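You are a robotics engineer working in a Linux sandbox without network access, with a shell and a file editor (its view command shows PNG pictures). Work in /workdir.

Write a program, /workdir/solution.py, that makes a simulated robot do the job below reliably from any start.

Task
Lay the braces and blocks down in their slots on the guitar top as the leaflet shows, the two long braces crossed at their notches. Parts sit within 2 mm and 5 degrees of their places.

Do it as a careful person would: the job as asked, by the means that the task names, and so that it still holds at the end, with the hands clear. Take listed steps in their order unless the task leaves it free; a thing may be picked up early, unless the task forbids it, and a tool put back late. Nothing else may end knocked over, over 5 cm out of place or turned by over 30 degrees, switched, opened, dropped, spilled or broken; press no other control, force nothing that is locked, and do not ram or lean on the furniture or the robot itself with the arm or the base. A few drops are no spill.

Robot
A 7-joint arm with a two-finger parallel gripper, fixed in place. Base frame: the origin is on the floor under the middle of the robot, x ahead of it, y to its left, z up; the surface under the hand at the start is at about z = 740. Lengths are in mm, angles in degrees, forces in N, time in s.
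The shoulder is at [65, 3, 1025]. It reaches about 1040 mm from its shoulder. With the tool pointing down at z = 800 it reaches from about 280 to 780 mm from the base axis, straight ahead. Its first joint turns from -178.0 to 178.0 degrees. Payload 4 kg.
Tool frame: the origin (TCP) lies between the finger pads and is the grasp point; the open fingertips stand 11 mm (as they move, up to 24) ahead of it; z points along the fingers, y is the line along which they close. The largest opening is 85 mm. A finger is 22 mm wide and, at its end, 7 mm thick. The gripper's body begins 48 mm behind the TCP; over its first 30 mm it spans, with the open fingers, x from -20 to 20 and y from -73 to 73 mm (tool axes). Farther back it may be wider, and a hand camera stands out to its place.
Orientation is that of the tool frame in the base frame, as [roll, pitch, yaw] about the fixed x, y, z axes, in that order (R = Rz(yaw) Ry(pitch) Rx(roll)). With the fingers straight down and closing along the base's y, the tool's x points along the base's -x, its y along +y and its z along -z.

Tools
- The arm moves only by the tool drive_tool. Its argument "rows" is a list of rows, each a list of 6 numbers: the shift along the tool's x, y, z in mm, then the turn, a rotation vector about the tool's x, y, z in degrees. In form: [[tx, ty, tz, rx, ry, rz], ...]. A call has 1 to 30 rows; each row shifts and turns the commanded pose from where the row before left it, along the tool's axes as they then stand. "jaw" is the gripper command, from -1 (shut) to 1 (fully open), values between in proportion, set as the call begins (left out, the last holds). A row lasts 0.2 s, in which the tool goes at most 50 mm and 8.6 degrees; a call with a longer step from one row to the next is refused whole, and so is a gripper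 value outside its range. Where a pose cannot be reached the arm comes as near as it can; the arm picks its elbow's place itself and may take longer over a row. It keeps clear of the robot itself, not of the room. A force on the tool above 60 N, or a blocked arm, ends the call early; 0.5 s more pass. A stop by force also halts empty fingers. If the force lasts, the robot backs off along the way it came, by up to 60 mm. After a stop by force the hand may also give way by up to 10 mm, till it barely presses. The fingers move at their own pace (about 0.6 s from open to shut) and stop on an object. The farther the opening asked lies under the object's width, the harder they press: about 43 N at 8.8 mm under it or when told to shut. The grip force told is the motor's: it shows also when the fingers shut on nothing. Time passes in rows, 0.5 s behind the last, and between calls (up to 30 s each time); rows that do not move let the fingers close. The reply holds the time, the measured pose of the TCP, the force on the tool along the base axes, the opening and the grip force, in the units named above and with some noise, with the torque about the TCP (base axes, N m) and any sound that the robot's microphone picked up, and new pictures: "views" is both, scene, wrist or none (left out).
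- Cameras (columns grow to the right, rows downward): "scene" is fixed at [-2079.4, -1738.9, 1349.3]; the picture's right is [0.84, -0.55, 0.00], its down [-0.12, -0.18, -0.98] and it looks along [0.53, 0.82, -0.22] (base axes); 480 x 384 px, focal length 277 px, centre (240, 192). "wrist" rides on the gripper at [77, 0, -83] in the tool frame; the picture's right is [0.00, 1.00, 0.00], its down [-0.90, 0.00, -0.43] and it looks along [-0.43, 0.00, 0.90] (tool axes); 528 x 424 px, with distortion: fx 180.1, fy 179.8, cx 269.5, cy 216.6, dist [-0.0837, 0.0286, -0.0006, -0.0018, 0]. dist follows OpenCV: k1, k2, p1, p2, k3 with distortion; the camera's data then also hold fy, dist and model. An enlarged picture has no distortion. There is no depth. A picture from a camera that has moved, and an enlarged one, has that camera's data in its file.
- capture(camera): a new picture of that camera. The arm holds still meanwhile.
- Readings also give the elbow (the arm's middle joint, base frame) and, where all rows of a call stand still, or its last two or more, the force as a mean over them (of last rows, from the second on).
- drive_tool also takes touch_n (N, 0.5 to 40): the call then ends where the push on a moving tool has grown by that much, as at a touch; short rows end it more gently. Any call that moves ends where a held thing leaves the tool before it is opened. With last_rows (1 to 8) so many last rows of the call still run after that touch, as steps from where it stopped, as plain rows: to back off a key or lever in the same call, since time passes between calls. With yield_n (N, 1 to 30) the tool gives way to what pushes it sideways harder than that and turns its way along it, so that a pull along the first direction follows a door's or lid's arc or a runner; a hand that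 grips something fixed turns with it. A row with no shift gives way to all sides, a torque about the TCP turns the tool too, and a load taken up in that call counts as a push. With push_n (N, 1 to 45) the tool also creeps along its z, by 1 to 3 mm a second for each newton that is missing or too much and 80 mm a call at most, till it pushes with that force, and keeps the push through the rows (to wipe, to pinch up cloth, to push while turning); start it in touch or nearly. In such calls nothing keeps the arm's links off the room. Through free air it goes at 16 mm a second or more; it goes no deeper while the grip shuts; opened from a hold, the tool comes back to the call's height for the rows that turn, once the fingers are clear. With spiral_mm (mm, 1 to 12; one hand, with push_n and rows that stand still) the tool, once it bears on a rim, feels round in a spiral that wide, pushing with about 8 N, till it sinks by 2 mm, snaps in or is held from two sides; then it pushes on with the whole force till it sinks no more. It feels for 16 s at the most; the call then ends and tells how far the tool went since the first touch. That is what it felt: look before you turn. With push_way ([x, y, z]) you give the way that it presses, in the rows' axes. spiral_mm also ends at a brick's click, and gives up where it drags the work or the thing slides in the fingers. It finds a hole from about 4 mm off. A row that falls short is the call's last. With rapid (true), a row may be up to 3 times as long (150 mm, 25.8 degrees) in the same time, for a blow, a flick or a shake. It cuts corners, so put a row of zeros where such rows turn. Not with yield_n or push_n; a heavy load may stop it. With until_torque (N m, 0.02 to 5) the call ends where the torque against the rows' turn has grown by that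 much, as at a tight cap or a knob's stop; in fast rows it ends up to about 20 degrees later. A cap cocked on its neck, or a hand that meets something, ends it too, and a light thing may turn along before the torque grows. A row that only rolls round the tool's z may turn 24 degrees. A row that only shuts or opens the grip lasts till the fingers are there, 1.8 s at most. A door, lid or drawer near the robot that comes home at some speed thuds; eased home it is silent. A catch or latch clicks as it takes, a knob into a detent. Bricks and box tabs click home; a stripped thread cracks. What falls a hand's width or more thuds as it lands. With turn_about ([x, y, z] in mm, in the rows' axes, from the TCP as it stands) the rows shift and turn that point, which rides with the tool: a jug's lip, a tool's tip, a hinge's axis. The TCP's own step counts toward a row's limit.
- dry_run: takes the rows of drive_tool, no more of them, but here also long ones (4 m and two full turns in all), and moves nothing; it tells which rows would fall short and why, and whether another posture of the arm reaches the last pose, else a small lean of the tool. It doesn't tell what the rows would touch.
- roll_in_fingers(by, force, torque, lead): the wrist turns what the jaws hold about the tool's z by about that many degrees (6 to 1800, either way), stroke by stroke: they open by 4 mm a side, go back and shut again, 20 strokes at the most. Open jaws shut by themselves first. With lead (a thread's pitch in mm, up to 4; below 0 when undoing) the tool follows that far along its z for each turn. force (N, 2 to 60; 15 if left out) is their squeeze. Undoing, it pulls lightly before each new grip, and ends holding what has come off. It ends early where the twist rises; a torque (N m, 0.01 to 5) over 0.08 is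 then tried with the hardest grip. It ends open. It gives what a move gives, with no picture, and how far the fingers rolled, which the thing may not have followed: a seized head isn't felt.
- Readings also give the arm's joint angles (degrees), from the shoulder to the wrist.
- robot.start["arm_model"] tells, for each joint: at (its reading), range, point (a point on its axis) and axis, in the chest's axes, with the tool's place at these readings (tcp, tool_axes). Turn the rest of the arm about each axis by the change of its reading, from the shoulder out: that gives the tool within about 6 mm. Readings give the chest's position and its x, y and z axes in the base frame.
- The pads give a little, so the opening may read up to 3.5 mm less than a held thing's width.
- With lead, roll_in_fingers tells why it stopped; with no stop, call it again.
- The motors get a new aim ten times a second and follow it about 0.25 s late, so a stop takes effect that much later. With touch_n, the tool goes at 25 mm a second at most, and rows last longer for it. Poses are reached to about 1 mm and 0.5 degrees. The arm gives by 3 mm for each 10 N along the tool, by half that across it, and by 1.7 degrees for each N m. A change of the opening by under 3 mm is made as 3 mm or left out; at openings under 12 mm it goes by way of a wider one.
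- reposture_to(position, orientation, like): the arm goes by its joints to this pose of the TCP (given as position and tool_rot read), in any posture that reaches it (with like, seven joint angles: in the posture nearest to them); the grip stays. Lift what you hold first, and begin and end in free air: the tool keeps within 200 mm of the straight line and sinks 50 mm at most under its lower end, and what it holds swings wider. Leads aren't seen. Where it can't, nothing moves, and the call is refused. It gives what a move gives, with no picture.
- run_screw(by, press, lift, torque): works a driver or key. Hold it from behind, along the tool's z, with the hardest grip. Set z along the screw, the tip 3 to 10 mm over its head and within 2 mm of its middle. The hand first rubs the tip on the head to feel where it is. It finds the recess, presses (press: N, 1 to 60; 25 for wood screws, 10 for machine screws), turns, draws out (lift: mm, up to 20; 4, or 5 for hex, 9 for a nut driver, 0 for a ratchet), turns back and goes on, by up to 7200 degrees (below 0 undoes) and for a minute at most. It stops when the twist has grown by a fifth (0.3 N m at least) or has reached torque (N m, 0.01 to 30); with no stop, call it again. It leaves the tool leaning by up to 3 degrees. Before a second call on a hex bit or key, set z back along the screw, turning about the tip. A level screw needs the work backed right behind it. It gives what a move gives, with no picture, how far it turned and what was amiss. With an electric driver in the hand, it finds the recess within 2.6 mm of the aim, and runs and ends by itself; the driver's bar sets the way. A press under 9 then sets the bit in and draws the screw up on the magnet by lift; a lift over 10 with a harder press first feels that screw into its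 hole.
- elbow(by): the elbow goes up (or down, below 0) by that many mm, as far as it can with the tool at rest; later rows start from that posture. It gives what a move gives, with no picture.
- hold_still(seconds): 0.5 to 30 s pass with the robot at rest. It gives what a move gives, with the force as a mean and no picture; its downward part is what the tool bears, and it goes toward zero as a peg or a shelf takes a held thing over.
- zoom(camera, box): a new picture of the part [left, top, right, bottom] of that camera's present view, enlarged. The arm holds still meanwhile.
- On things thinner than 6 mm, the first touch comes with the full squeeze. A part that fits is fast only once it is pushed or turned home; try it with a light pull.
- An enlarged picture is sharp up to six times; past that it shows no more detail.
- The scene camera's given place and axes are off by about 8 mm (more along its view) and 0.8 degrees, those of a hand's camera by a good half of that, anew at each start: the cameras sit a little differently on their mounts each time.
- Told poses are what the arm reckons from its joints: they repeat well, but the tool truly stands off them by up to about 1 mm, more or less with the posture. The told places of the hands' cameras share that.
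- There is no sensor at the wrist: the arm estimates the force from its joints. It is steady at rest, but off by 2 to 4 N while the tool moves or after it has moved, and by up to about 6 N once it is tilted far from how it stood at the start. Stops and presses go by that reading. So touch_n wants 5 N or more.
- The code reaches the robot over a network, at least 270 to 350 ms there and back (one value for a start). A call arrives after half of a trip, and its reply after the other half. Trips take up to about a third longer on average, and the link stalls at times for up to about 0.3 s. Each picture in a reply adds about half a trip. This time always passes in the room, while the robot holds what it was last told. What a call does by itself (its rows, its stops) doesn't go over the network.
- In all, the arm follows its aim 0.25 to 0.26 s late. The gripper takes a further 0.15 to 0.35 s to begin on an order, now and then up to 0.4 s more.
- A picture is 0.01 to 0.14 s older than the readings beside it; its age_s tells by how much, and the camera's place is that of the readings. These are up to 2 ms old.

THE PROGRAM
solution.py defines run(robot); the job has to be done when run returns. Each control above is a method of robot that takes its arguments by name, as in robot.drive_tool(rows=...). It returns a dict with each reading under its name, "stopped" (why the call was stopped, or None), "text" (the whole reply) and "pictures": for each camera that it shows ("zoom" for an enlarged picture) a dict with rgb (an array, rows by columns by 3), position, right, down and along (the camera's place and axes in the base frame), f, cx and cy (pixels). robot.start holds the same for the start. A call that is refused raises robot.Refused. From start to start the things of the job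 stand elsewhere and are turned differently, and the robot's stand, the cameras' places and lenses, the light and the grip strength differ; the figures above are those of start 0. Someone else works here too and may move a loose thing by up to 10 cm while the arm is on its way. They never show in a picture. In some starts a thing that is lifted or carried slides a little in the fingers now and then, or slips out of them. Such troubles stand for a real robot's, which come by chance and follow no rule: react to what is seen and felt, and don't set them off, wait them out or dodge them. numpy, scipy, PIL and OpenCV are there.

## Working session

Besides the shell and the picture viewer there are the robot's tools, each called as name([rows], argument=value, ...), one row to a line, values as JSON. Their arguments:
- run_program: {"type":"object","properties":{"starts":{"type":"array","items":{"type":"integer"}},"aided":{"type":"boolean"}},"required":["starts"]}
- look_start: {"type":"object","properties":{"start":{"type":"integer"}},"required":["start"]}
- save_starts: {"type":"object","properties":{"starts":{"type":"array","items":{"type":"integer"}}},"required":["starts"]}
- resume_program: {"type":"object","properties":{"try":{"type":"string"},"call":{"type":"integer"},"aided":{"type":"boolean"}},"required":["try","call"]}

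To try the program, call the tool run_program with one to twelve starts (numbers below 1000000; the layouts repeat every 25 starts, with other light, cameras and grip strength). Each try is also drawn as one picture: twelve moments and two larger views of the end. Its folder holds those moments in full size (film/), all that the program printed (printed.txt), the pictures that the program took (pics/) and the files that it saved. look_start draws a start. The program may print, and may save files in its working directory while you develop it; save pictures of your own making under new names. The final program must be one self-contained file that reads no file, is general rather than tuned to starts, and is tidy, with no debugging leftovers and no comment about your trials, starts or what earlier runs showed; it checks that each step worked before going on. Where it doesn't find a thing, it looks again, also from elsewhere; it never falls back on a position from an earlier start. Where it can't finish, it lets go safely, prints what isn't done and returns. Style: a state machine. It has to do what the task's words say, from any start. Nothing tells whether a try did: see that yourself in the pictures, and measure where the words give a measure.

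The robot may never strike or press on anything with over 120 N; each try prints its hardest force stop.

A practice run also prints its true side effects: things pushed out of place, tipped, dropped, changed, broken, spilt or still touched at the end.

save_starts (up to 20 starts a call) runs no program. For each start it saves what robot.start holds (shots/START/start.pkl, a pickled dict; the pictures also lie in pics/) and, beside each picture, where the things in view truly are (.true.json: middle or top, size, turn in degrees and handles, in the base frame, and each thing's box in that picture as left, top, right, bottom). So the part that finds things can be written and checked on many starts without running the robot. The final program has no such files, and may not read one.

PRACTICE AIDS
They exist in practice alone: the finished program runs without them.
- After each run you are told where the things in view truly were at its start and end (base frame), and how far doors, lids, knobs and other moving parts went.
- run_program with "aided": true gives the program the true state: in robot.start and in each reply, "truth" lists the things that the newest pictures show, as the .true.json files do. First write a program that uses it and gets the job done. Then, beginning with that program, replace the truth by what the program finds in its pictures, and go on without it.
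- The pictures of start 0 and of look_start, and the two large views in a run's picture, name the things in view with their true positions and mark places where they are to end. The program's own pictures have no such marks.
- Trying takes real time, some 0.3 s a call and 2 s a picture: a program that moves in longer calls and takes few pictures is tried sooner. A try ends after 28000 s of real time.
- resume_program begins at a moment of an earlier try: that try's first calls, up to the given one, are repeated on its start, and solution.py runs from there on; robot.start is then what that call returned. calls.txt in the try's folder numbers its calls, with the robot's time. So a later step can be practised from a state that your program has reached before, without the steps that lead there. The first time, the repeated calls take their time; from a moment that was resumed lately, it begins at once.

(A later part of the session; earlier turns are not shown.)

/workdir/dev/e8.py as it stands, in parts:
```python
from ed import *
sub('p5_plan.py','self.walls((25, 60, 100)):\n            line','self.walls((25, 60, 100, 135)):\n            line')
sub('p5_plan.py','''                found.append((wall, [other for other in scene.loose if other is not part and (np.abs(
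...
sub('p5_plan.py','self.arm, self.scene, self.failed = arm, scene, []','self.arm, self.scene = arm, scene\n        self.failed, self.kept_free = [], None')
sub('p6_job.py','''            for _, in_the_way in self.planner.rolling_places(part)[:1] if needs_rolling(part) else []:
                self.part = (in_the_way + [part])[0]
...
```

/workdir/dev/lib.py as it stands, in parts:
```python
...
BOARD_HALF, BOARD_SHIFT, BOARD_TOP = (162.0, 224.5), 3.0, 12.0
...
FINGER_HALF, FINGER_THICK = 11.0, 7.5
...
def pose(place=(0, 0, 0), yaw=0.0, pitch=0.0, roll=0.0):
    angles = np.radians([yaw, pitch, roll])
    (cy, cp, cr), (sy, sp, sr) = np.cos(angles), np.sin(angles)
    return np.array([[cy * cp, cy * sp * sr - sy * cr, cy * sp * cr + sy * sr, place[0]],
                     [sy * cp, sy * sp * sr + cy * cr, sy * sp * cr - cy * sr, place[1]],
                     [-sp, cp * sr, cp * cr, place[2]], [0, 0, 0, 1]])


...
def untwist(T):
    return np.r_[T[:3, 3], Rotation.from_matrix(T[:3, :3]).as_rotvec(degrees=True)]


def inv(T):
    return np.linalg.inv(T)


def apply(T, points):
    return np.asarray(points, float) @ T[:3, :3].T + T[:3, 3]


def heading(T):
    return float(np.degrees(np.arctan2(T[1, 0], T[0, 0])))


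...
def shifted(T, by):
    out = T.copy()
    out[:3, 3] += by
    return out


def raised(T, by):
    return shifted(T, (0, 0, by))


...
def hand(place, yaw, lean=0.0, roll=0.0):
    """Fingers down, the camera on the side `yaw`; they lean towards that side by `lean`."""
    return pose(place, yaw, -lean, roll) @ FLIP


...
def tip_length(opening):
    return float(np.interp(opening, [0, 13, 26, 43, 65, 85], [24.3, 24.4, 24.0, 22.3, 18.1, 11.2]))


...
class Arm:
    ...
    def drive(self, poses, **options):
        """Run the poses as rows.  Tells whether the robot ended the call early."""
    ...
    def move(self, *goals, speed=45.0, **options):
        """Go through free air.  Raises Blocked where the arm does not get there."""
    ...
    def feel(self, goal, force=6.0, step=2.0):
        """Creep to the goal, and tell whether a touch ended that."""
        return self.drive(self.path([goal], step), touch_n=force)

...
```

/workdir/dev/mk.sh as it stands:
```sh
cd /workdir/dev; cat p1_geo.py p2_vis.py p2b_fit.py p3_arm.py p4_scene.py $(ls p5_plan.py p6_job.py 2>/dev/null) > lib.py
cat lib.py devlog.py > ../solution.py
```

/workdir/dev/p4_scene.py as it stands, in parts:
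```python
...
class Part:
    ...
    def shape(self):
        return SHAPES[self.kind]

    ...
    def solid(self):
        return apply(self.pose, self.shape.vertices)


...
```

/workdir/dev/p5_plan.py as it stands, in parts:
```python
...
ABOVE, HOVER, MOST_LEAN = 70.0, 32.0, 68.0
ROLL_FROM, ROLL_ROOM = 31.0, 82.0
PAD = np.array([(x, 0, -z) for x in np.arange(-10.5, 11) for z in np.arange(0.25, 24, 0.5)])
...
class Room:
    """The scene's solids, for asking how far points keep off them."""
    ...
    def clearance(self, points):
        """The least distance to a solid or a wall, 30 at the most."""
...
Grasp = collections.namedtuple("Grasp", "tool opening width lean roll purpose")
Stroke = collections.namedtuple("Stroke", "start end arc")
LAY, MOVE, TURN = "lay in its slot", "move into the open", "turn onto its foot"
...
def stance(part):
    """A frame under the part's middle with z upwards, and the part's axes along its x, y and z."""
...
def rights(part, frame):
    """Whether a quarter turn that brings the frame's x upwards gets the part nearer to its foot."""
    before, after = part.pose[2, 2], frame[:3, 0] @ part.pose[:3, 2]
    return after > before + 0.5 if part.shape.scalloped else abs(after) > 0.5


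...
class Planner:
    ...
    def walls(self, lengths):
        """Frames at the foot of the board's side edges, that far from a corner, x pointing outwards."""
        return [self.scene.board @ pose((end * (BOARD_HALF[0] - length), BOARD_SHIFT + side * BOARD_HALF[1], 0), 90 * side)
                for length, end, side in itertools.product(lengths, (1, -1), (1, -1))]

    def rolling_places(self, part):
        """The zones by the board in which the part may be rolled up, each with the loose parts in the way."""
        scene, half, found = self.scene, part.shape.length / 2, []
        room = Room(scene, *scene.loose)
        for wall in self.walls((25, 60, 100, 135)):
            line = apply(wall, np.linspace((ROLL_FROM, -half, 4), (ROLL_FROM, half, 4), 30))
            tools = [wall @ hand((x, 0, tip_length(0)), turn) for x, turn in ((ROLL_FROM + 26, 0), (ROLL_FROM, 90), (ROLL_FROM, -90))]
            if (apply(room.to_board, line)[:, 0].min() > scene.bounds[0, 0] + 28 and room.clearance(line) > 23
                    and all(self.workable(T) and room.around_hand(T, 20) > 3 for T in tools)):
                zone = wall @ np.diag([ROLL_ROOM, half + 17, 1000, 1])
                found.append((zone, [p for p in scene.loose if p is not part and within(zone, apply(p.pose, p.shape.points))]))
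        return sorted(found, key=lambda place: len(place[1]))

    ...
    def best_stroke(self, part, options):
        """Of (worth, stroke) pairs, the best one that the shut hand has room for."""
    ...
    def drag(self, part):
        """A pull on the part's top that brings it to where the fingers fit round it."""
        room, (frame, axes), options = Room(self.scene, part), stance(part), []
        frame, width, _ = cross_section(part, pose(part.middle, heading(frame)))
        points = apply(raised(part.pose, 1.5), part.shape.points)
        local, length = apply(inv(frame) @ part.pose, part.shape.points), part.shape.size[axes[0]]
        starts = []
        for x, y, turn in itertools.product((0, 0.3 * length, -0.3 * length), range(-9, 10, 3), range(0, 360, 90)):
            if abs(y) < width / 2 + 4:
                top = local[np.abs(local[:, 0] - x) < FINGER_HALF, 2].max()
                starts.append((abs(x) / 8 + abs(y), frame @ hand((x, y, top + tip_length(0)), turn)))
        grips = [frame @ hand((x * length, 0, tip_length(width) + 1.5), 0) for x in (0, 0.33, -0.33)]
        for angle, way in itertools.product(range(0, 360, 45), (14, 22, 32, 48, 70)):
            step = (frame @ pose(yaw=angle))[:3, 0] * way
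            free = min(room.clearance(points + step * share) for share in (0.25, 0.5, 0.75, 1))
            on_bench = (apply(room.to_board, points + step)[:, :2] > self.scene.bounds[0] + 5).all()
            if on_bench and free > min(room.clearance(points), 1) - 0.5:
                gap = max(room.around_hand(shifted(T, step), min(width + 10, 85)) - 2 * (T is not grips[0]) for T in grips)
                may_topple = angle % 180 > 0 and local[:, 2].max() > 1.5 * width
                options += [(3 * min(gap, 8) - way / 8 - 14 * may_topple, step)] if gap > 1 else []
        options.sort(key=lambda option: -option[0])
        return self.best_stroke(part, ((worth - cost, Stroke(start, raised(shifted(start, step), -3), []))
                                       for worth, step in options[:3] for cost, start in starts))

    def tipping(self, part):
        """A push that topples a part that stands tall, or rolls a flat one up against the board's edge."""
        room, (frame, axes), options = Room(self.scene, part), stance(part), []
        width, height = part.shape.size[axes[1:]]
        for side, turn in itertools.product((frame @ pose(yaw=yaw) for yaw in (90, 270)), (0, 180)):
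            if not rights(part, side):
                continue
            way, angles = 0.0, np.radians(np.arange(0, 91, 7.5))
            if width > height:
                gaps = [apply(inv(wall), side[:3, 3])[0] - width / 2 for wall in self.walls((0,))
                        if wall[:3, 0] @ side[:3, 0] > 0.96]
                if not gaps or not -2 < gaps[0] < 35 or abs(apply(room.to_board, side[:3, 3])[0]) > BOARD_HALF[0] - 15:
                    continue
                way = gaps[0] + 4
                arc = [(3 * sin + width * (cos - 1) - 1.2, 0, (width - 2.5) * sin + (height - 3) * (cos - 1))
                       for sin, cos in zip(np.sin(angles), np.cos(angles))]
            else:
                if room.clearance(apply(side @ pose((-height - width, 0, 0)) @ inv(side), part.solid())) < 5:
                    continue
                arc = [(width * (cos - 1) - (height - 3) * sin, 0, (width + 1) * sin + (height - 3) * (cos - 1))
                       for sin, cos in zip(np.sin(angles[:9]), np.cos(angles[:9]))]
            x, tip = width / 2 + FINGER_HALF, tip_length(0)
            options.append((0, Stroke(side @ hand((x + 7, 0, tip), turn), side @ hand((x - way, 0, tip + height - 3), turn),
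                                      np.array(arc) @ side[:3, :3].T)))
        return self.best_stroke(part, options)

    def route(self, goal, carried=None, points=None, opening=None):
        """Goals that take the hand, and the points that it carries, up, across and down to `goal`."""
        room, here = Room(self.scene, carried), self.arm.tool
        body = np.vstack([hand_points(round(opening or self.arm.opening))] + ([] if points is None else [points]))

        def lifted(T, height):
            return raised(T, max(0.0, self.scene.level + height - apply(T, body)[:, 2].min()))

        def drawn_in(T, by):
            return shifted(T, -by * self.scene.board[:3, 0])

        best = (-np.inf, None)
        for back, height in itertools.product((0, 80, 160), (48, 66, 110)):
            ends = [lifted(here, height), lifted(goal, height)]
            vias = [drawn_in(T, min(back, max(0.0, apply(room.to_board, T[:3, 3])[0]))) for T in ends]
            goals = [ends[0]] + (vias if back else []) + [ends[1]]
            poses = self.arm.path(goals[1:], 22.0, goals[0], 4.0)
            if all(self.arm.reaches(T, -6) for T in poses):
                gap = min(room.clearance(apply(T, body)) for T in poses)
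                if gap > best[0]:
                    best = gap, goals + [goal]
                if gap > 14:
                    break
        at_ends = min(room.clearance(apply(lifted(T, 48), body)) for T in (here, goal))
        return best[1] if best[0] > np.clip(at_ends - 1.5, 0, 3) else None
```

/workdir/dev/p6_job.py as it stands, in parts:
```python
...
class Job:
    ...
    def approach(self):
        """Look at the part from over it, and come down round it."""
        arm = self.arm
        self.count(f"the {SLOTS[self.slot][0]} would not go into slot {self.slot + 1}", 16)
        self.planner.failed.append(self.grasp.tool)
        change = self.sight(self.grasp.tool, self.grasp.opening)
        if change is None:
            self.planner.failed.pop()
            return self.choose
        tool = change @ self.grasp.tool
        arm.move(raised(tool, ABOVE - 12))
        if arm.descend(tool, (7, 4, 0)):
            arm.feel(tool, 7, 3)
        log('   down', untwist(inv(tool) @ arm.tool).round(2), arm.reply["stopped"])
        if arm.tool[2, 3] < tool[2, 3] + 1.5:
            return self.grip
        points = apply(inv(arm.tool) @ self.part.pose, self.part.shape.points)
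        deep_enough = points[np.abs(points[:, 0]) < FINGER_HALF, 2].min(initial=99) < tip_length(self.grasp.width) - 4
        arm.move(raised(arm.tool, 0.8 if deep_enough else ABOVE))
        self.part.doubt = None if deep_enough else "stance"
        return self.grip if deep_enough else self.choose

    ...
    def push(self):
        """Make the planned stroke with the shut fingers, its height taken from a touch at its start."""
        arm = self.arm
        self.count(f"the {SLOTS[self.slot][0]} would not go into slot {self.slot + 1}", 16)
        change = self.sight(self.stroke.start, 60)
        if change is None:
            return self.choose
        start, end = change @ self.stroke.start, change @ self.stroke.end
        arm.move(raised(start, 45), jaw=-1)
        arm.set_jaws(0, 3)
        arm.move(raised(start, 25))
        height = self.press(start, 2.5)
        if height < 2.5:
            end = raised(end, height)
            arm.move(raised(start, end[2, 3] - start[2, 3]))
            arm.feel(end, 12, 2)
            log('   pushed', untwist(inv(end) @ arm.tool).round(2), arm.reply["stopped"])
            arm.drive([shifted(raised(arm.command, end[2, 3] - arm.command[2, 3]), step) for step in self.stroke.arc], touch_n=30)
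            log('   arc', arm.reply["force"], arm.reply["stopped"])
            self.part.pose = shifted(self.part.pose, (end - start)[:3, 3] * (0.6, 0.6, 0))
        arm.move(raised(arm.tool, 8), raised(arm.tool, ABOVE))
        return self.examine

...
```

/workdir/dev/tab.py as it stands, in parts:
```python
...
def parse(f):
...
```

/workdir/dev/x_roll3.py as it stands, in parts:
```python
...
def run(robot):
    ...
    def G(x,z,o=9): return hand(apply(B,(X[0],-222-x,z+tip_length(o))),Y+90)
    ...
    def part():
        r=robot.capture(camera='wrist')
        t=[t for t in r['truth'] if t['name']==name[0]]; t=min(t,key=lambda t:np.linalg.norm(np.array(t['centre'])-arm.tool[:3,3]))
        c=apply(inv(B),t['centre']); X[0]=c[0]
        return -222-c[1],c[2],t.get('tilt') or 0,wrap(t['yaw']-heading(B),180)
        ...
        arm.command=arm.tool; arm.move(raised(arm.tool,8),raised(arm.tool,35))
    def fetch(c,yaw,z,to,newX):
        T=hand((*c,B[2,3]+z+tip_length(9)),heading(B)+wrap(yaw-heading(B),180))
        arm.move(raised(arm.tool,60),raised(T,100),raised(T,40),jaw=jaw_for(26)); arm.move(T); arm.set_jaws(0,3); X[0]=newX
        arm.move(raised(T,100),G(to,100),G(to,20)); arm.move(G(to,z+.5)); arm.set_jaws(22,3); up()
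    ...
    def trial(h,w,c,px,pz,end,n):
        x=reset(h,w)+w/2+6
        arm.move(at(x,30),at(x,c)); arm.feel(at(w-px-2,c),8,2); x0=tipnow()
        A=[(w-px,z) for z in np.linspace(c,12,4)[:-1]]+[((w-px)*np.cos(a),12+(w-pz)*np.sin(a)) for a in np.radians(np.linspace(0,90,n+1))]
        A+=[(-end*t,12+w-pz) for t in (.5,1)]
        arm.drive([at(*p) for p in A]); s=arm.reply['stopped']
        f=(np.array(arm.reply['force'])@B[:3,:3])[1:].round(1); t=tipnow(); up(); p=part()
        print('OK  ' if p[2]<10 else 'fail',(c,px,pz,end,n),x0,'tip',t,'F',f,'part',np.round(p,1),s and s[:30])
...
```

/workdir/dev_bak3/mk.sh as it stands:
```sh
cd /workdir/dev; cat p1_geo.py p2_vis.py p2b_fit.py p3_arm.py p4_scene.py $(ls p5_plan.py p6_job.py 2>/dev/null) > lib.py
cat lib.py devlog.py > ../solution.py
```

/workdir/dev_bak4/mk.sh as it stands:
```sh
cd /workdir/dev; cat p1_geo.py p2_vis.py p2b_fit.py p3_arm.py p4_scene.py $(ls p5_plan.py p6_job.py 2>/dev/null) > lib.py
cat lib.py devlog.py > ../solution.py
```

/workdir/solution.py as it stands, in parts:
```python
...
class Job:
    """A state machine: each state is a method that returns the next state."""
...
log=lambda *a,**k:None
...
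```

resume_program(try="032_start5", call=83, aided=true)

```text
start 5: the program crashed; ended at 541 s after 206 calls; force stops 0; side effects: br tone1 is still touched; picture: runs/045_start5/film.png
truly, at the start (base frame, mm): long lower brace middle [295.0, 556.0, 748.0], turned -144.0 degrees; long upper brace middle [615.0, 86.0, 748.0], turned 39.0 degrees; thick brace middle [231.0, 563.0, 749.0], turned 47.0 degrees; tone bar middle [681.0, -71.0, 747.0], turned 155.0 degrees; tone bar middle [857.0, 253.0, 747.0], turned 92.0 degrees; short brace middle [476.0, 23.0, 745.0], turned 60.0 degrees; short brace middle [671.0, 219.0, 745.0], turned 35.0 degrees; neck block middle [856.0, 27.0, 760.0], turned -19.0 degrees; tail block middle [781.0, 17.0, 760.0], turned 133.0 degrees; square cleat middle [682.0, 17.0, 743.0], turned 27.0 degrees; bracing leaflet middle [637.0, 501.0, 873.0], turned -41.0 degrees
truly, at the end (base frame, mm): long lower brace middle [295.0, 556.0, 748.0], turned -144.0 degrees; long upper brace middle [615.0, 86.0, 748.0], turned 39.0 degrees; thick brace middle [231.0, 563.0, 749.0], turned 47.0 degrees; tone bar middle [727.0, 274.0, 842.0], turned -136.0 degrees; tone bar middle [857.0, 253.0, 747.0], turned 92.0 degrees; short brace middle [476.0, 23.0, 745.0], turned 60.0 degrees; short brace middle [725.0, 110.0, 745.0], turned 28.0 degrees; neck block middle [856.0, 27.0, 760.0], turned -19.0 degrees; tail block middle [781.0, 17.0, 760.0], turned 133.0 degrees; bridge plate middle [58.0, 448.0, 752.0], turned 56.0 degrees; bracing leaflet middle [637.0, 501.0, 873.0], turned -41.0 degrees
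OK   (2, 6, 3, 7, 6) [12.1  2. ] tip [-6.2 25. ] F [-2.1  4.1] part [-8.2 19.4  0.   0. ] None
OK   (1.5, 5, 3, 7, 4) [11.6  2.8] tip [-7.1 24.9] F [-3.   3.8] part [-9.6 19.4  0.   0. ] None
fail (2.5, 6, 3, 7, 6) [11.9  3.6] tip [-6.2 22.2] F [-1.6  0.2] part [17.2  4.4 90.   0. ] None
OK   (2, 8, 4, 7, 6) [11.8  2.7] tip [-6.1 24.9] F [-2.   6.9] part [-8.9 19.4  0.   0. ] None
OK   (2, 4, 2, 6, 6) [12.   1.4] tip [-5.6 25. ] F [-2.8  2. ] part [-8.2 19.4  0.   0. ] None
OK   (2, 6, 3, 7, 6) [12.1  2. ] tip [-6.5 24.9] F [-2.1  3.5] part [-8.9 19.4  0.   0. ] None
OK   (1.5, 5, 3, 7, 4) [12.   1.7] tip [-6.5 24.7] F [-2.1  5.7] part [-9.6 19.4  0.   0. ] None
OK   (2.5, 6, 3, 7, 6) [12.   2.5] tip [-6.4 24.9] F [-2.2  4.2] part [-8.9 19.4  0.   0. ] None
OK   (2, 8, 4, 7, 6) [12.   1.5] tip [-5.7 24.8] F [-2.3  4.4] part [-9.6 19.4  0.   0. ] None
OK   (2, 4, 2, 6, 6) [12.  2.] tip [-6.1 25. ] F [-1.8  3.1] part [-8.2 19.4  0.   0. ] None
Traceback (most recent call last):
  File "solution.py", line 2105, in run
    x,z,tilt,yaw=part(); fetch(apply(B,(X[0],-222-x,0))[:2],heading(B),(12 if z>12 else 0)+8,40,225)
                         ~~~~~^^^^^^^^^^^^^^^^^^^^^^^^^^^^^^^^^^^^^^^^^^^^^^^^^^^^^^^^^^^^^^^^^^^^^^
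  File "solution.py", line 2081, in fetch
    arm.move(raised(T,100),G(to,100),G(to,20)); arm.move(G(to,z+.5)); arm.set_jaws(22,3); up()
    ~~~~~~~~^^^^^^^^^^^^^^^^^^^^^^^^^^^^^^^^^^
  File "solution.py", line 616, in move
    raise Blocked(self.reply["stopped"] or "the arm fell short of a pose")
<run_path>.Blocked: the arm fell short of a pose
```

```bash
cd /workdir/dev; sed -i 's/def fetch(c,yaw,z,to,newX):/def fetch(c,yaw,z,to,newX,dz=0):/; s/G(to,100),G(to,20)); arm.move(G(to,z+.5))/G(to,100),G(to,20+dz)); arm.move(G(to,z+.5+dz))/' x_roll3.py; cat > b10.txt <<'EOF'
    V=[(1.5,6,3,7,6),(1.2,5,3,6,4),(2,6,3,7,6),(1.5,8,4,7,6),(1.5,4,2,6,6)]
    trial(8,13,*V[0])
    x,z,tilt,yaw=part(); fetch(apply(B,(X[0],-222-x,0))[:2],heading(B),(12 if z>12 else 0)+8,-130,0,7)
    name[0]='long upper brace'; fetch((615,86),39,6,18,0)
    for v in V: trial(9,16,*v)
    x,z,tilt,yaw=part(); fetch(apply(B,(X[0],-222-x,0))[:2],heading(B),(12 if z>12 else 0)+8,-165,0,7)
    name[0]='thick brace'; arm.move(G(-200,120)); fetch((231,563),47,6,18,0)
    for v in V: trial(12,17,*v)
EOF
python3 x_roll3.py < b10.txt
```

```text
(no output)
```

resume_program(try="032_start5", call=83, aided=true)

```text
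start 5: the program ran to its end; ended at 644 s after 261 calls; force stops 0; side effects: none; picture: runs/046_start5/film.png
truly, at the start (base frame, mm): long lower brace middle [295.0, 556.0, 748.0], turned -144.0 degrees; long upper brace middle [615.0, 86.0, 748.0], turned 39.0 degrees; thick brace middle [231.0, 563.0, 749.0], turned 47.0 degrees; tone bar middle [681.0, -71.0, 747.0], turned 155.0 degrees; tone bar middle [857.0, 253.0, 747.0], turned 92.0 degrees; short brace middle [476.0, 23.0, 745.0], turned 60.0 degrees; short brace middle [671.0, 219.0, 745.0], turned 35.0 degrees; neck block middle [856.0, 27.0, 760.0], turned -19.0 degrees; tail block middle [781.0, 17.0, 760.0], turned 133.0 degrees; square cleat middle [682.0, 17.0, 743.0], turned 27.0 degrees; bracing leaflet middle [637.0, 501.0, 873.0], turned -41.0 degrees
truly, at the end (base frame, mm): long lower brace middle [295.0, 556.0, 748.0], turned -144.0 degrees; long upper brace middle [445.0, 267.0, 766.0], turned 44.0 degrees; thick brace middle [556.0, 158.0, 761.0], turned 45.0 degrees; tone bar middle [471.0, 242.0, 765.0], turned -136.0 degrees; short brace middle [478.0, 20.0, 745.0], turned 53.0 degrees; short brace middle [667.0, 59.0, 745.0], turned 15.0 degrees; short brace middle [725.0, 110.0, 745.0], turned 28.0 degrees; neck block middle [856.0, 27.0, 760.0], turned -19.0 degrees; tail block middle [781.0, 17.0, 760.0], turned 133.0 degrees; bracing leaflet middle [637.0, 501.0, 873.0], turned -41.0 degrees
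OK   (1.5, 6, 3, 7, 6) [11.9  1.9] tip [-6.8 25. ] F [-2.1  3.2] part [-8.9 19.4  0.   0. ] None
OK   (1.5, 6, 3, 7, 6) [15.3  2.1] tip [-5.5 27.9] F [-2.8  5.7] part [-9.5 20.4  0.   0. ] None
OK   (1.2, 5, 3, 6, 4) [15.2  1.7] tip [-5.1 27.8] F [-4.2  5.8] part [-9.5 20.4  0.   0. ] None
OK   (2, 6, 3, 7, 6) [15.2  1.9] tip [-6.3 27.8] F [-1.9  5.2] part [-9.5 20.4  0.   0. ] None
OK   (1.5, 8, 4, 7, 6) [15.1  0.8] tip [-6.2 27.9] F [-2.8  6.8] part [-11.   20.4   0.    0. ] None
OK   (1.5, 4, 2, 6, 6) [15.1  2. ] tip [-4.9 28. ] F [-2.4  3.7] part [-7.4 20.4  0.   0. ] None
OK   (1.5, 6, 3, 7, 6) [16.2  1.7] tip [-6.  28.9] F [-1.7  4.7] part [-10.3  21.4   0.    0. ] None
OK   (1.2, 5, 3, 6, 4) [16.   1.2] tip [-4.1 28.9] F [-1.4  2.9] part [-8.8 21.4  0.   0. ] None
OK   (2, 6, 3, 7, 6) [16.3  1.7] tip [-6.3 29.2] F [-1.8  4.7] part [-10.3  21.4   0.    0. ] None
OK   (1.5, 8, 4, 7, 6) [16.3  2.1] tip [-6.1 29. ] F [-3.   6.1] part [-10.3  21.4   0.    0. ] None
OK   (1.5, 4, 2, 6, 6) [16.2  1.2] tip [-4.8 28.8] F [-1.6  3.5] part [-8.8 21.4  0.   0. ] None
```

```bash
cd /workdir/dev; cat ed.py; python3 - <<'EOF'
from ed import *
s=open('p5_plan.py').read()
a=s.index('    def tipping(self, part):'); b=s.index('    def route(self')
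s=s[:a]+'''    def tipping(self, part):
        """A push that brings a fallen part nearer to its foot."""
        frame, axes = stance(part)
        width, height = part.shape.size[axes[1:]]
        strokes = self.rolling if width > height else self.toppling
        sides = [side for side in (frame @ pose(yaw=yaw) for yaw in (90, 270)) if rights(part, side)]
        return self.best_stroke(part, ((0, stroke) for side in sides for stroke in strokes(part, side, width, height)))

    def toppling(self, part, side, width, height):
        """Pushes from this side that topple a part that stands tall."""
        fallen = side @ pose((-(width + height) / 2, 0, 0)) @ inv(side)
        if Room(self.scene, part).clearance(apply(fallen @ fallen, part.solid())) >= 5:
            angles, x, tip = np.radians(np.arange(0, 61, 7.5)), width / 2 + FINGER_HALF, tip_length(0)
            arc = [(width * (cos - 1) - (height - 3) * sin, 0, (width + 1) * sin + (height - 3) * (cos - 1))
                   for sin, cos in zip(np.sin(angles), np.cos(angles))]
            for turn in (0, 180):
                yield Stroke(side @ hand((x + 7, 0, tip), turn), side @ hand((x, 0, tip + height - 3), turn),
                             np.array(arc) @ side[:3, :3].T, shifted(part.pose, -4 * side[:3, 0]))

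    def rolling(self, part, side, width, height):
        """Pushes from this side that pin a flat part to the board, lift it and roll it over the edge."""
        for wall in self.walls((BOARD_HALF[0],)):
            out, along, _ = apply(inv(wall), side[:3, 3])
            if wall[:3, 0] @ side[:3, 0] > 0.96 and -2 < out - width / 2 < 35 and abs(along) < BOARD_HALF[0] - 30:
                edge, angles = wall @ pose((0, along, 0)), np.radians(np.arange(0, 91, 15))
                near, high, tip = width - PINNING[0], width - PINNING[1], tip_length(0)
                way = [(near, 0, z) for z in np.linspace(ROLL_GRIP, BOARD_TOP, 4)[:-1]]
                way += [(near * cos, 0, BOARD_TOP + high * sin) for sin, cos in zip(np.sin(angles), np.cos(angles))]
                way += [(x, 0, BOARD_TOP + high) for x in (-3.5, -7)]
                upright = edge @ pose((-9, 0, BOARD_TOP), pitch=-90) @ pose((width / 2, 0, -height / 2)) @ inv(side)
                for turn in (0, 180):
                    yield Stroke(edge @ hand((out + width / 2 + FINGER_HALF + 8, 0, tip), turn),
                                 edge @ hand((near + FINGER_HALF, 0, tip + ROLL_GRIP), turn),
                                 (np.array(way) - way[0]) @ edge[:3, :3].T, upright @ part.pose)

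'''+s[b:]
s=s.replace('ROLL_FROM, ROLL_ROOM = 31.0, 82.0','ROLL_FROM, ROLL_ROOM, ROLL_GRIP, PINNING = 31.0, 82.0, 1.5, (6.0, 3.0)')
s=s.replace('"start end arc")','"start end arc result")')
s=s.replace('''        return self.best_stroke(part, ((worth - cost, Stroke(start, raised(shifted(start, step), -3), []))
                                       for worth, step in options[:3] for cost, start in starts))''','''        return self.best_stroke(part, (
            (worth - cost, Stroke(start, raised(shifted(start, step), -3), [], shifted(part.pose, 0.8 * step)))
            for worth, step in options[:3] for cost, start in starts))''')
s=s.replace('self.walls((25, 60, 100, 135))','self.walls((45, 80, 115, 150))')
open('p5_plan.py','w').write(s)
s=open('p6_job.py').read()
old=s[s.index("            arm.feel(end, 12, 2)"):s.index("        arm.move(raised(arm.tool, 8), raised(arm.tool, ABOVE))\n        return self.examine")]
s=s.replace(old,'''            if not arm.feel(end, 30, 3):
                log('   pushed', untwist(inv(end) @ arm.tool).round(2), arm.reply["force"])
                arm.drive([shifted(end, step) for step in self.stroke.arc], touch_n=30)
            log('   arc', arm.reply["force"], arm.reply["stopped"])
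            self.part.pose = change @ self.stroke.result
''')
s=s.replace('''into slot {self.slot + 1}", 16)''','''into slot {self.slot + 1}", 24)''')
open('p6_job.py','w').write(s)
EOF
cat p4_scene.py
```

```text
def sub(f,a,b,n=1):
    s=open(f).read(); assert s.count(a)>=1,(f,a[:60]); assert n==0 or s.count(a)==n,(f,a[:60],s.count(a)); open(f,'w').write(s.replace(a,b))
def between(f,a,b,new):
    s=open(f).read(); i=s.index(a); j=s.index(b,i); open(f,'w').write(s[:i]+new+s[j:])


# ------------------------------------------------------------------ what lies on the bench
CELL = 1.5
GRID = np.stack(np.meshgrid(np.arange(-330, 620, CELL), np.arange(-760, 760, CELL), indexing="ij"), -1)


class Part:
    """A brace or block.  `doubt` names what is still to be looked at: its stance or its notch."""

    def __init__(self, kind, T, doubt=None):
        self.kind, self.pose, self.doubt = kind, T, doubt

    @property
    def shape(self):
        return SHAPES[self.kind]

    @property
    def middle(self):
        return apply(self.pose, (0, 0, self.shape.height / 2))

    def solid(self):
        return apply(self.pose, self.shape.vertices)


def bare_bench(view):
    """The pixels that show the green bench."""
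    green = (view.woodiness < -0.06) & (view.blueness < -0.02) & (view.brightness > 20)
    level = np.median(view.woodiness[green]) if green.mean() > 0.02 else -0.16
    return (view.woodiness < 0.25 * level + 0.01) & (view.woodiness < -0.02) & (view.blueness < 0)


def sound_hole(wider, height):
    x, y, radius = SOUND_HOLE
    return np.array([apply(pose((x, y, height), angle), (radius + wider, 0, 0)) for angle in range(0, 360, 10)])


@functools.lru_cache(maxsize=None)
def plain_map(own_slot):
    """The distance from the board's wood on a grid of millimetres round the board's middle."""
    plain = np.ones((600, 600), np.uint8)
    polygons = [(BOARD_BOX[[0, 2, 6, 4]] * 1.02, 0), (MAT_POLYGON * 0.985, 1), (sound_hole(0, MAT_TOP), 0)]
    polygons += [(slot_outline(slot), 0) for slot in range(len(SLOTS)) if slot != own_slot]
    for points, value in polygons:
        cv2.fillPoly(plain, [np.rint((points[:, 1::-1] + 300) * 16).astype(np.int32)], value, cv2.LINE_8, 4)
    return cv2.distanceTransform(plain, cv2.DIST_L2, 3)


def match_footprint(worth, size):
    """The best place for a rectangle on a map of worths: score, cell, angle and the cells under it."""
    rows, cols = worth.shape
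    spread, best = int(np.hypot(*size) / 2) + 1, (-np.inf, (0, 0), 0.0)
    if size[0] > 1.8 * np.hypot(rows, cols):
        return (*best, np.zeros(worth.shape, bool))

    def footprint(along_rows, along_cols, angle):
        offsets = np.stack(np.meshgrid(along_rows, along_cols, indexing="ij"), -1)
        return (np.abs(offsets @ pose(yaw=angle)[:2, :2]) <= size / 2).all(-1)

    steps = np.arange(-spread, spread + 1)
    for angle in np.arange(0, 180, min(10.0, 200 / size[0])):
        model = footprint(steps, steps, angle).astype(np.float32)
        match = cv2.filter2D(worth, -1, model * size.prod() / model.sum(), borderType=cv2.BORDER_CONSTANT)
        _, score, _, (col, row) = cv2.minMaxLoc(cv2.blur(match, (3, 3)))
        best = max(best, (score, (row, col), angle))
    score, (row, col), angle = best
    return (*best, footprint(np.arange(rows) - row, np.arange(cols) - col, angle))


def poses_in_lump(shape, points):
    """Rough poses of a part that fills about the space of these points."""
    middle = points.mean(0)
    if shape.length > 3 * max(shape.width, shape.height):
        axis = np.linalg.eigh(np.cov(points.T))[1][:, -1]
        middle = middle + axis * np.percentile((points - middle) @ axis, [2, 98]).mean()
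        yaw, pitch = np.degrees([np.arctan2(axis[1], axis[0]), -np.arcsin(axis[2])])
        angles = [(yaw, pitch, roll) for roll in range(0, 360 if shape.scalloped else 180, 45)]
    else:
        angles = [(yaw, *tilt) for yaw in range(0, 180, 30) for tilt in ((0, 0), (0, 45), (0, 90), (0, 135), (90, 0))]
    return [pose(middle, *turn) @ pose((0, 0, -shape.height / 2)) for turn in angles]


class Scene:
    """The board and its hue, the bench's bounds in the board frame, the leaflet and the parts."""

    def __init__(self, board):
        self.board, self.level = board, board[2, 3]
        self.bounds = self.leaflet = self.rest = self.hue = None
        self.loose, self.laid = [], {}

    def parts(self, *without):
        return [p for p in self.loose + list(self.laid.values()) if p not in without]

    def missing(self):
        """The kinds of which a part is neither laid nor known on the bench; long braces count alike."""
        def tally(kinds):
            return collections.Counter(LOWER if kind == UPPER else kind for kind in kinds)

        return sorted(tally(slot[0] for slot in SLOTS) - tally(part.kind for part in self.parts()))

    def fixtures(self):
        solids = [apply(self.board, BOARD_BOX)]
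        solids += [apply(self.board, np.vstack([bout, bout * (1, 1, 0)])) for bout in MAT_BOUTS]
        solids += [] if self.leaflet is None else [apply(self.leaflet, LEAFLET)]
        return solids

    def rest_bars(self):
        return [] if self.rest is None else [apply(self.rest, bar) for bar in REST_BARS]

    def covered(self, view, *without, margin=2.0):
        """The pixels that the fingers, the plate's rest or known parts take up."""
        mask = view.paint([] if PLATE in self.missing() else self.rest_bars(), grow=2)
        for part in without:
            mask &= ~view.paint_part(part.kind, part.pose)
        mask |= view.fingers(margin)
        for part in self.parts(*without):
            if view.faces(part.solid()):
                mask |= view.paint_part(part.kind, part.pose, grow=2)
        return mask

    def off_bench(self, view, solids):
        """The pixels that show these solids, or what lies beyond the bench."""
        mask = view.paint([solid for solid in solids if view.faces(solid)], grow=2)
        at = apply(inv(self.board), view.on_level(self.level))[:, :2]
        return mask | ~((at > self.bounds[0] + 3) & (at < self.bounds[1] - 3)).all(1).reshape(mask.shape)

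    def on_board(self, points):
        return (np.abs(apply(inv(self.board), points)[..., :2] - (0, BOARD_SHIFT)) < np.array(BOARD_HALF) - 3).all(-1).any()

    def pale(self, view):
        """The pixels that may look like light wood: the guitar top's, and the board's edge."""
        def flat(polygons, grow=0):
            return view.paint(faces=[apply(self.board, polygon) for polygon in polygons], grow=grow)

        low = BOARD_TOP / MAT_TOP
        edge = flat([MAT_POLYGON * (1.075, 1.04, height) for height in (low, 1)], 2)
        edge &= ~flat([MAT_POLYGON * (0.985, 0.99, 1)])
        edge |= view.paint(self.fixtures()[:1], grow=3) & ~flat([BOARD_BOX[[1, 3, 7, 5]] * (0.975, 0.985, 1)])
        hole = flat([sound_hole(1.5, MAT_TOP)], 1) & ~(flat([sound_hole(-6, BOARD_TOP)]) & flat([sound_hole(-6, MAT_TOP)]))
        return edge | hole | flat([slot_outline(slot, SLOT_PLAY, SLOT_DEPTH) for slot in range(len(SLOTS))], 1)

    def plain(self, points, own_slot=None):
        """How far points at the mat's height keep off any wood of the board, in mm."""
        cells = np.rint(apply(inv(self.board), points)[:, :2] + 300).astype(int).clip(0, 599)
        return plain_map(own_slot)[cells[:, 0], cells[:, 1]]

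    def wooden(self, view, own_slot=None):
        """The pixels in which wood of the board may show, against which a part does not stand out."""
        return (self.plain(view.on_level(self.level + MAT_TOP), own_slot) < 1.5).reshape(view.warm.shape)

    # -------------------------------------------------------------- the fixed things
    def votes(self, views, masks, height, cells=GRID):
        """For each cell of the grid at this height, how many views have it in their masks."""
        points = apply(self.board, np.dstack([cells, np.full(cells.shape[:2], height)]))
        counts = np.zeros((len(masks[0]),) + cells.shape[:2], np.uint8)
        for view, own in zip(views, masks):
            pixels = view.project(points).astype(np.float32)
            for count, mask in zip(counts, own):
                count += cv2.remap(mask.astype(np.uint8), pixels, None, cv2.INTER_NEAREST)
        return counts

    def map_bench(self, views):
        """Find the board's hue, the bench's edges and the leaflet."""
        self.hue = np.median(np.concatenate([
            view.hue[view.paint(self.fixtures()[:1]) & ~view.paint(self.fixtures()[1:3], grow=4) & ~view.fingers()]
            for view in views]))
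        masks = [(bare_bench(view) & ~view.fingers(), ~view.fingers()) for view in views]
        green, seen = self.votes(views, masks, 0.0)
        bare = cv2.morphologyEx((green > 0).astype(np.uint8), cv2.MORPH_OPEN, np.ones((7, 7), np.uint8)) > 0
        spans = [np.flatnonzero(bare.sum(1 - axis) > 60)[[0, -1]] for axis in (0, 1)]
        self.bounds = np.array([GRID[i, j] for i, j in zip(*spans)])
        within = ((GRID > self.bounds[0]) & (GRID < self.bounds[1])).all(-1) & (GRID[..., 0] > BOARD_HALF[0] + 5)
        taken = np.where(within & (seen > 0), np.where(bare, -1.0, 1.0), 0.0).astype(np.float32)
        size, best = int(560 / CELL), (0.0, None)
        local = (np.stack(np.meshgrid(*[np.arange(size)] * 2, indexing="ij"), -1) - size // 2) * CELL
        for angle in np.arange(-30, 30.1, 1.0):
            x, y = np.moveaxis(local @ pose(yaw=angle)[:2, :2], -1, 0)
            depth = np.minimum(x + LEAFLET_HALF[0], LEAFLET_HALF[1] - np.abs(y))
            model = (np.sign(depth) * (np.abs(depth) < 20) * (x < 40)).astype(np.float32)
            match = cv2.filter2D(taken, -1, model, borderType=cv2.BORDER_CONSTANT) / np.abs(model).sum()
            _, score, _, (col, row) = cv2.minMaxLoc(match)
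            if score > max(best[0], 0.5):
                best = score, self.board @ pose((*GRID[row, col], 0), angle)
        self.leaflet = best[1]

    # -------------------------------------------------------------- the parts
    def evidence(self, view, *without):
        """The view, where it can tell nothing, where it shows wood and where the bare bench."""
        unknown = self.covered(view, *without) | self.off_bench(view, self.fixtures())
        bare = bare_bench(view)
        return view, unknown, ~unknown & ~bare & (view.warm > 0), ~unknown & bare

    def evidence_by_hue(self, view, dark, *without):
        """The like for a dark or a light part that may lie anywhere, also on the template."""
        brown = view.paint(self.fixtures()[:1], grow=3) & ~view.paint(faces=[apply(self.board, MAT_POLYGON)])
        brown |= view.paint([apply(self.board, sound_hole(1.5, MAT_TOP))], grow=1)
        tinted = view.hue > self.hue + 0.07 * brown if dark else view.hue < self.hue - 0.06
        tinted = ndimage.binary_opening(tinted & (view.yellow > 0.08 * view.brightness + 3) & ~bare_bench(view), np.ones((3, 3)))
        hidden = self.covered(view, *without) | self.off_bench(view, self.fixtures()[3:] + self.rest_bars())
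        unknown = hidden if dark else hidden | self.pale(view)
        return view.showing(tinted), unknown, tinted & ~unknown, ~ndimage.binary_dilation(tinted) & ~hidden

    def settled(self, kind, T):
        """T, raised as far as the part would else be sunk into the mat."""
        points = apply(T, SHAPES[kind].points)
        within = (np.abs(apply(inv(self.board), points)[:, :2]) < BOARD_HALF).all(1)
        lowest = points[within & (self.plain(points) > 2), 2].min(initial=np.inf)
        return raised(T, np.clip(self.level + MAT_TOP - lowest, 0, 3))

    def rested(self, kind, T):
        """Whether a part at T is the bridge plate on its rest."""
        return kind == PLATE and T[2, 3] > self.level + 5 and T[2, 2] > 0.995 and not self.on_board(T[:3, 3])

    def judge(self, evidence, kind, T, reaches=(5, 3, 1.5), askew=False):
        """Fit a loose part: its pose, the area of wood that it explains, and its truth (0 to 1)."""
        shape = SHAPES[kind]
        evidence = [e for e in evidence if e[0].inside(e[0].project(apply(T, shape.points[::9]))).any()]
        on_rest = self.rested(kind, T) and PLATE in self.missing()

        def bars(view, T):
            return view.paint([apply(raised(T, -REST_HEIGHT), bar) for bar in REST_BARS] if on_rest else [])

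        up = np.abs(T[2, :3]) > 0.8
        sights = [(view, unknown | bars(view, T) & ~view.paint_part(kind, T)) for view, unknown, _, _ in evidence]
        T, share = fit_part(sights, kind, T, np.where(np.r_[~up, up] | askew, 8, FIXED), reaches)
        right = wrong = 0.0
        for view, _, wood, bare in evidence:
            mask = view.paint_part(kind, T) | bars(view, T)
            area = (np.linalg.norm(T[:3, 3] - view.eye) / view.focal[0]) ** 2
            right, wrong = right + area * (mask & wood).sum(), wrong + area * (mask & bare).sum()
        return T, (right - wrong) * (0.5 + share), min(share + 0.3, 1.0) * right / (right + wrong + 1e-6)

    def restings(self, fallen):
        """The ways in which the missing parts may rest: kind, pose over the bench, size."""
        for kind in self.missing():
            shape, turns = SHAPES[kind], [np.eye(4)]
            if fallen:
                turns += [pose(roll=roll) for roll in ((90, -90, 180) if shape.scalloped else (90,))]
                turns += [pose(pitch=90)] if "block" in kind else []
            for turn in turns:
                low, high = np.sort(apply(turn, shape.corners[[0, -1]]), 0)
                yield kind, shifted(turn, -np.r_[(low + high)[:2] / 2, low[2]]), high - low
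            if kind == PLATE:
                yield kind, pose((0, 0, REST_HEIGHT)), shape.size + (0, 0, REST_HEIGHT)

    def guesses(self, views, masks, window, patch, fallen):
        """The parts and poses whose footprints fit into a patch of the grid, the fullest first."""
        cells, found = GRID[window], []
        wood, bare, dark = self.votes(views, masks, 3.0, cells)
        for kind, resting, size in self.restings(fallen):
            clear = bare + (0 if SHAPES[kind].scalloped else self.votes(views, masks, size[2] - 2, cells)[1])
            worth = np.where(clear > 0, -1.0, 1.0 * patch).astype(np.float32)
            score, cell, angle, under = match_footprint(worth, size[:2] / CELL)
            if score > 0.35 * size[:2].prod() / CELL ** 2 and (dark[under].sum() > 0.4 * wood[under].sum()) == SHAPES[kind].dark:
                found.append((score, kind, self.board @ pose((*cells[cell], 0), angle) @ resting))
        found.sort(key=lambda guess: -guess[0])
        return [(kind, T) for score, kind, T in found if score > 0.3 * found[0][0]]

    def drop_moved(self, views):
        """Forget the loose parts whose places these views show without them."""
        for part in list(self.loose):
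            points = apply(part.pose, part.shape.points[::5])
            showing = [view for view in views if view.faces(points) and view.inside(view.project(points), 8).mean() > 0.3]
            evidence = [self.evidence(view, part) for view in showing]
            if any((~view.lookup(unknown, view.project(points))).mean() > 0.3 for view, unknown, _, _ in evidence):
                T, _, truth = self.judge(evidence, part.kind, part.pose, reaches=(2, 1.5))
                if truth < 0.75 or np.linalg.norm(T[:3, 3] - part.pose[:3, 3]) > 3:
                    self.loose.remove(part)

    def find_parts(self, views, fallen, close=False):
        """Add the missing parts that explain the wood in these views.  They may have `fallen` over."""
        while self.missing():
            evidence, fits = [self.evidence(view) for view in views], []
            masks = [(wood, cv2.erode(bare.astype(np.uint8), np.ones((2, 2), np.uint8)), wood & (view.hue > self.hue))
                     for view, _, wood, bare in evidence]
            wood, bare, _ = self.votes(views, masks, 3.0)
            _, labels, stats, _ = cv2.connectedComponentsWithStats(((wood > 0) & (bare == 0)).astype(np.uint8))
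            for label in np.flatnonzero(stats[1:, 4] * CELL ** 2 > 80) + 1:
                left, top, width, height = stats[label, :4]
                window = np.s_[max(top - 8, 0):top + height + 8, max(left - 8, 0):left + width + 8]
                fits += self.best_fit(evidence, self.guesses(views, masks, window, labels[window] == label, fallen), fallen)
            if not fits:
                break
            for kind, T, _, _ in sorted(fits, key=lambda fit: -fit[3]):
                if kind in self.missing():
                    self.add(kind, T, "stance" if fallen and not close else None)

    def best_fit(self, evidence, guesses, fallen):
        """The fit that explains most, as a list of one or none.  A fallen part may lean on something."""
        fits = sorted(((kind, *self.judge(evidence, kind, T)) for kind, T in guesses), key=lambda fit: -fit[2])
        if fallen and fits and fits[0][3] < (0.8 if fits[0][0] == PLATE else 0.95):
            for kind, T, _, _ in fits[:3]:
                T, area, truth = self.judge(evidence, kind, T, (6, 4, 3, 1.5), askew=True)
                if -2 < apply(T, SHAPES[kind].vertices)[:, 2].min() - self.level < 20:
                    fits.append((kind, T, area / 1.15, truth))
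        return sorted((fit for fit in fits if fit[3] > 0.7), key=lambda fit: -fit[2])[:1]

    def add(self, kind, T, doubt):
        if T[2, 2] < 0 and not SHAPES[kind].scalloped:
            T = T @ pose((0, 0, SHAPES[kind].height), roll=180)
        self.loose.append(Part(kind, T, doubt or ("notch" if kind == LOWER and T[2, 2] > 0.995 else None)))
        if self.rested(kind, T) and (self.rest is None or np.linalg.norm(self.rest[:2, 3] - T[:2, 3]) > 25):
            self.rest = pose((*T[:2, 3], self.level), heading(T))

    # -------------------------------------------------------------- parts that have gone astray
    def hull(self, evidence, heights, cells, least):
        """The points, and their labels, of lumps that `least` views show as wood and none as bare."""
        masks = [(wood, bare) for _, _, wood, bare in evidence]
        counts = np.array([self.votes([e[0] for e in evidence], masks, height, cells) for height in heights])
        solid = (counts[:, 0] >= least) & (counts[:, 1] == 0)
        layer, row, col = np.nonzero(solid)
        labels = ndimage.label(solid, np.ones((3, 3, 3)))[0][solid]
        return np.c_[cells[row, col], np.asarray(heights)[layer]], labels

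    def traces(self, views):
        """Where these views show wood of a missing part's colour: that colour and a place, the plainest first."""
        found = []
        for dark in {SHAPES[kind].dark for kind in self.missing()}:
            points, labels = self.hull([self.evidence_by_hue(view, dark) for view in views], range(3, 46, 6), GRID, 3)
            found += [(size, dark, apply(self.board, points[labels == label].mean(0)))
                      for label, size in enumerate(np.bincount(labels)) if size > 12]
        return [(dark, place) for _, dark, place in sorted(found, key=lambda trace: -trace[0])]

    def find_stray(self, views, dark, place, guesses):
        """Add the missing part that lies, in whatever pose, at this place.  Tells whether there is one."""
        kinds = [kind for kind in self.missing() if SHAPES[kind].dark == dark]
        evidence = [self.evidence_by_hue(view, dark) for view in views]
        reach = max((0.75 * SHAPES[kind].length + 25 for kind in kinds), default=0)
        low, high = np.clip((apply(inv(self.board), place)[:2] - GRID[0, 0] + [[-reach], [reach]]) / CELL, 0, None).astype(int)
        points, labels = self.hull(evidence, np.arange(1, 90, 2.0), GRID[low[0]:high[0] + 1, low[1]:high[1] + 1], 2)
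        sizes = np.bincount(labels, minlength=1)
        if sizes.max() > 30:
            big = sizes[labels] > 0.15 * sizes.max()
            points, labels = apply(self.board, points[big]), labels[big]
            nearest = labels == labels[np.linalg.norm(points - place, axis=1).argmin()]
            lumps = [points] if nearest.all() else [points, points[nearest]]
            guesses = guesses + [(kind, T) for kind in kinds for lump in lumps for T in poses_in_lump(SHAPES[kind], lump)]
        fits = [(kind, *self.judge(evidence, kind, T, (9, 6, 4), askew=True)) for kind, T in guesses if kind in kinds]
        fits = [(kind, *self.judge(evidence, kind, T, (4, 3, 2, 1.5), askew=True))
                for kind, T, _, _ in sorted(fits, key=lambda fit: -fit[2])[:4]]
        log('   strays', sizes.max(), [(k[:5], round(a), round(t, 2)) for k, _, a, t in fits])
        fits = [fit for fit in fits if fit[3] > 0.7 and fit[2] > 0.4 * SHAPES[fit[0]].length * SHAPES[fit[0]].width]
        if fits:
            kind, T, _, _ = max(fits, key=lambda fit: fit[2])
            self.add(kind, self.settled(kind, T), None)
        return bool(fits)
```

```bash
cd /workdir/dev; sh mk.sh; cat hook_drop.py >> ../solution.py; cat >> ../solution.py <<'EOF'
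STOP_AT=99
DROP_SLOTS=lambda rng:set(rng.choice([9,10,11,12,13],3,replace=False))
Job.next_slot=lambda self: next((s for s in range(9,14) if s not in self.scene.laid),None)
EOF
python3 -c "import ast;ast.parse(open('../solution.py').read())"
```

```text
(no output)
```

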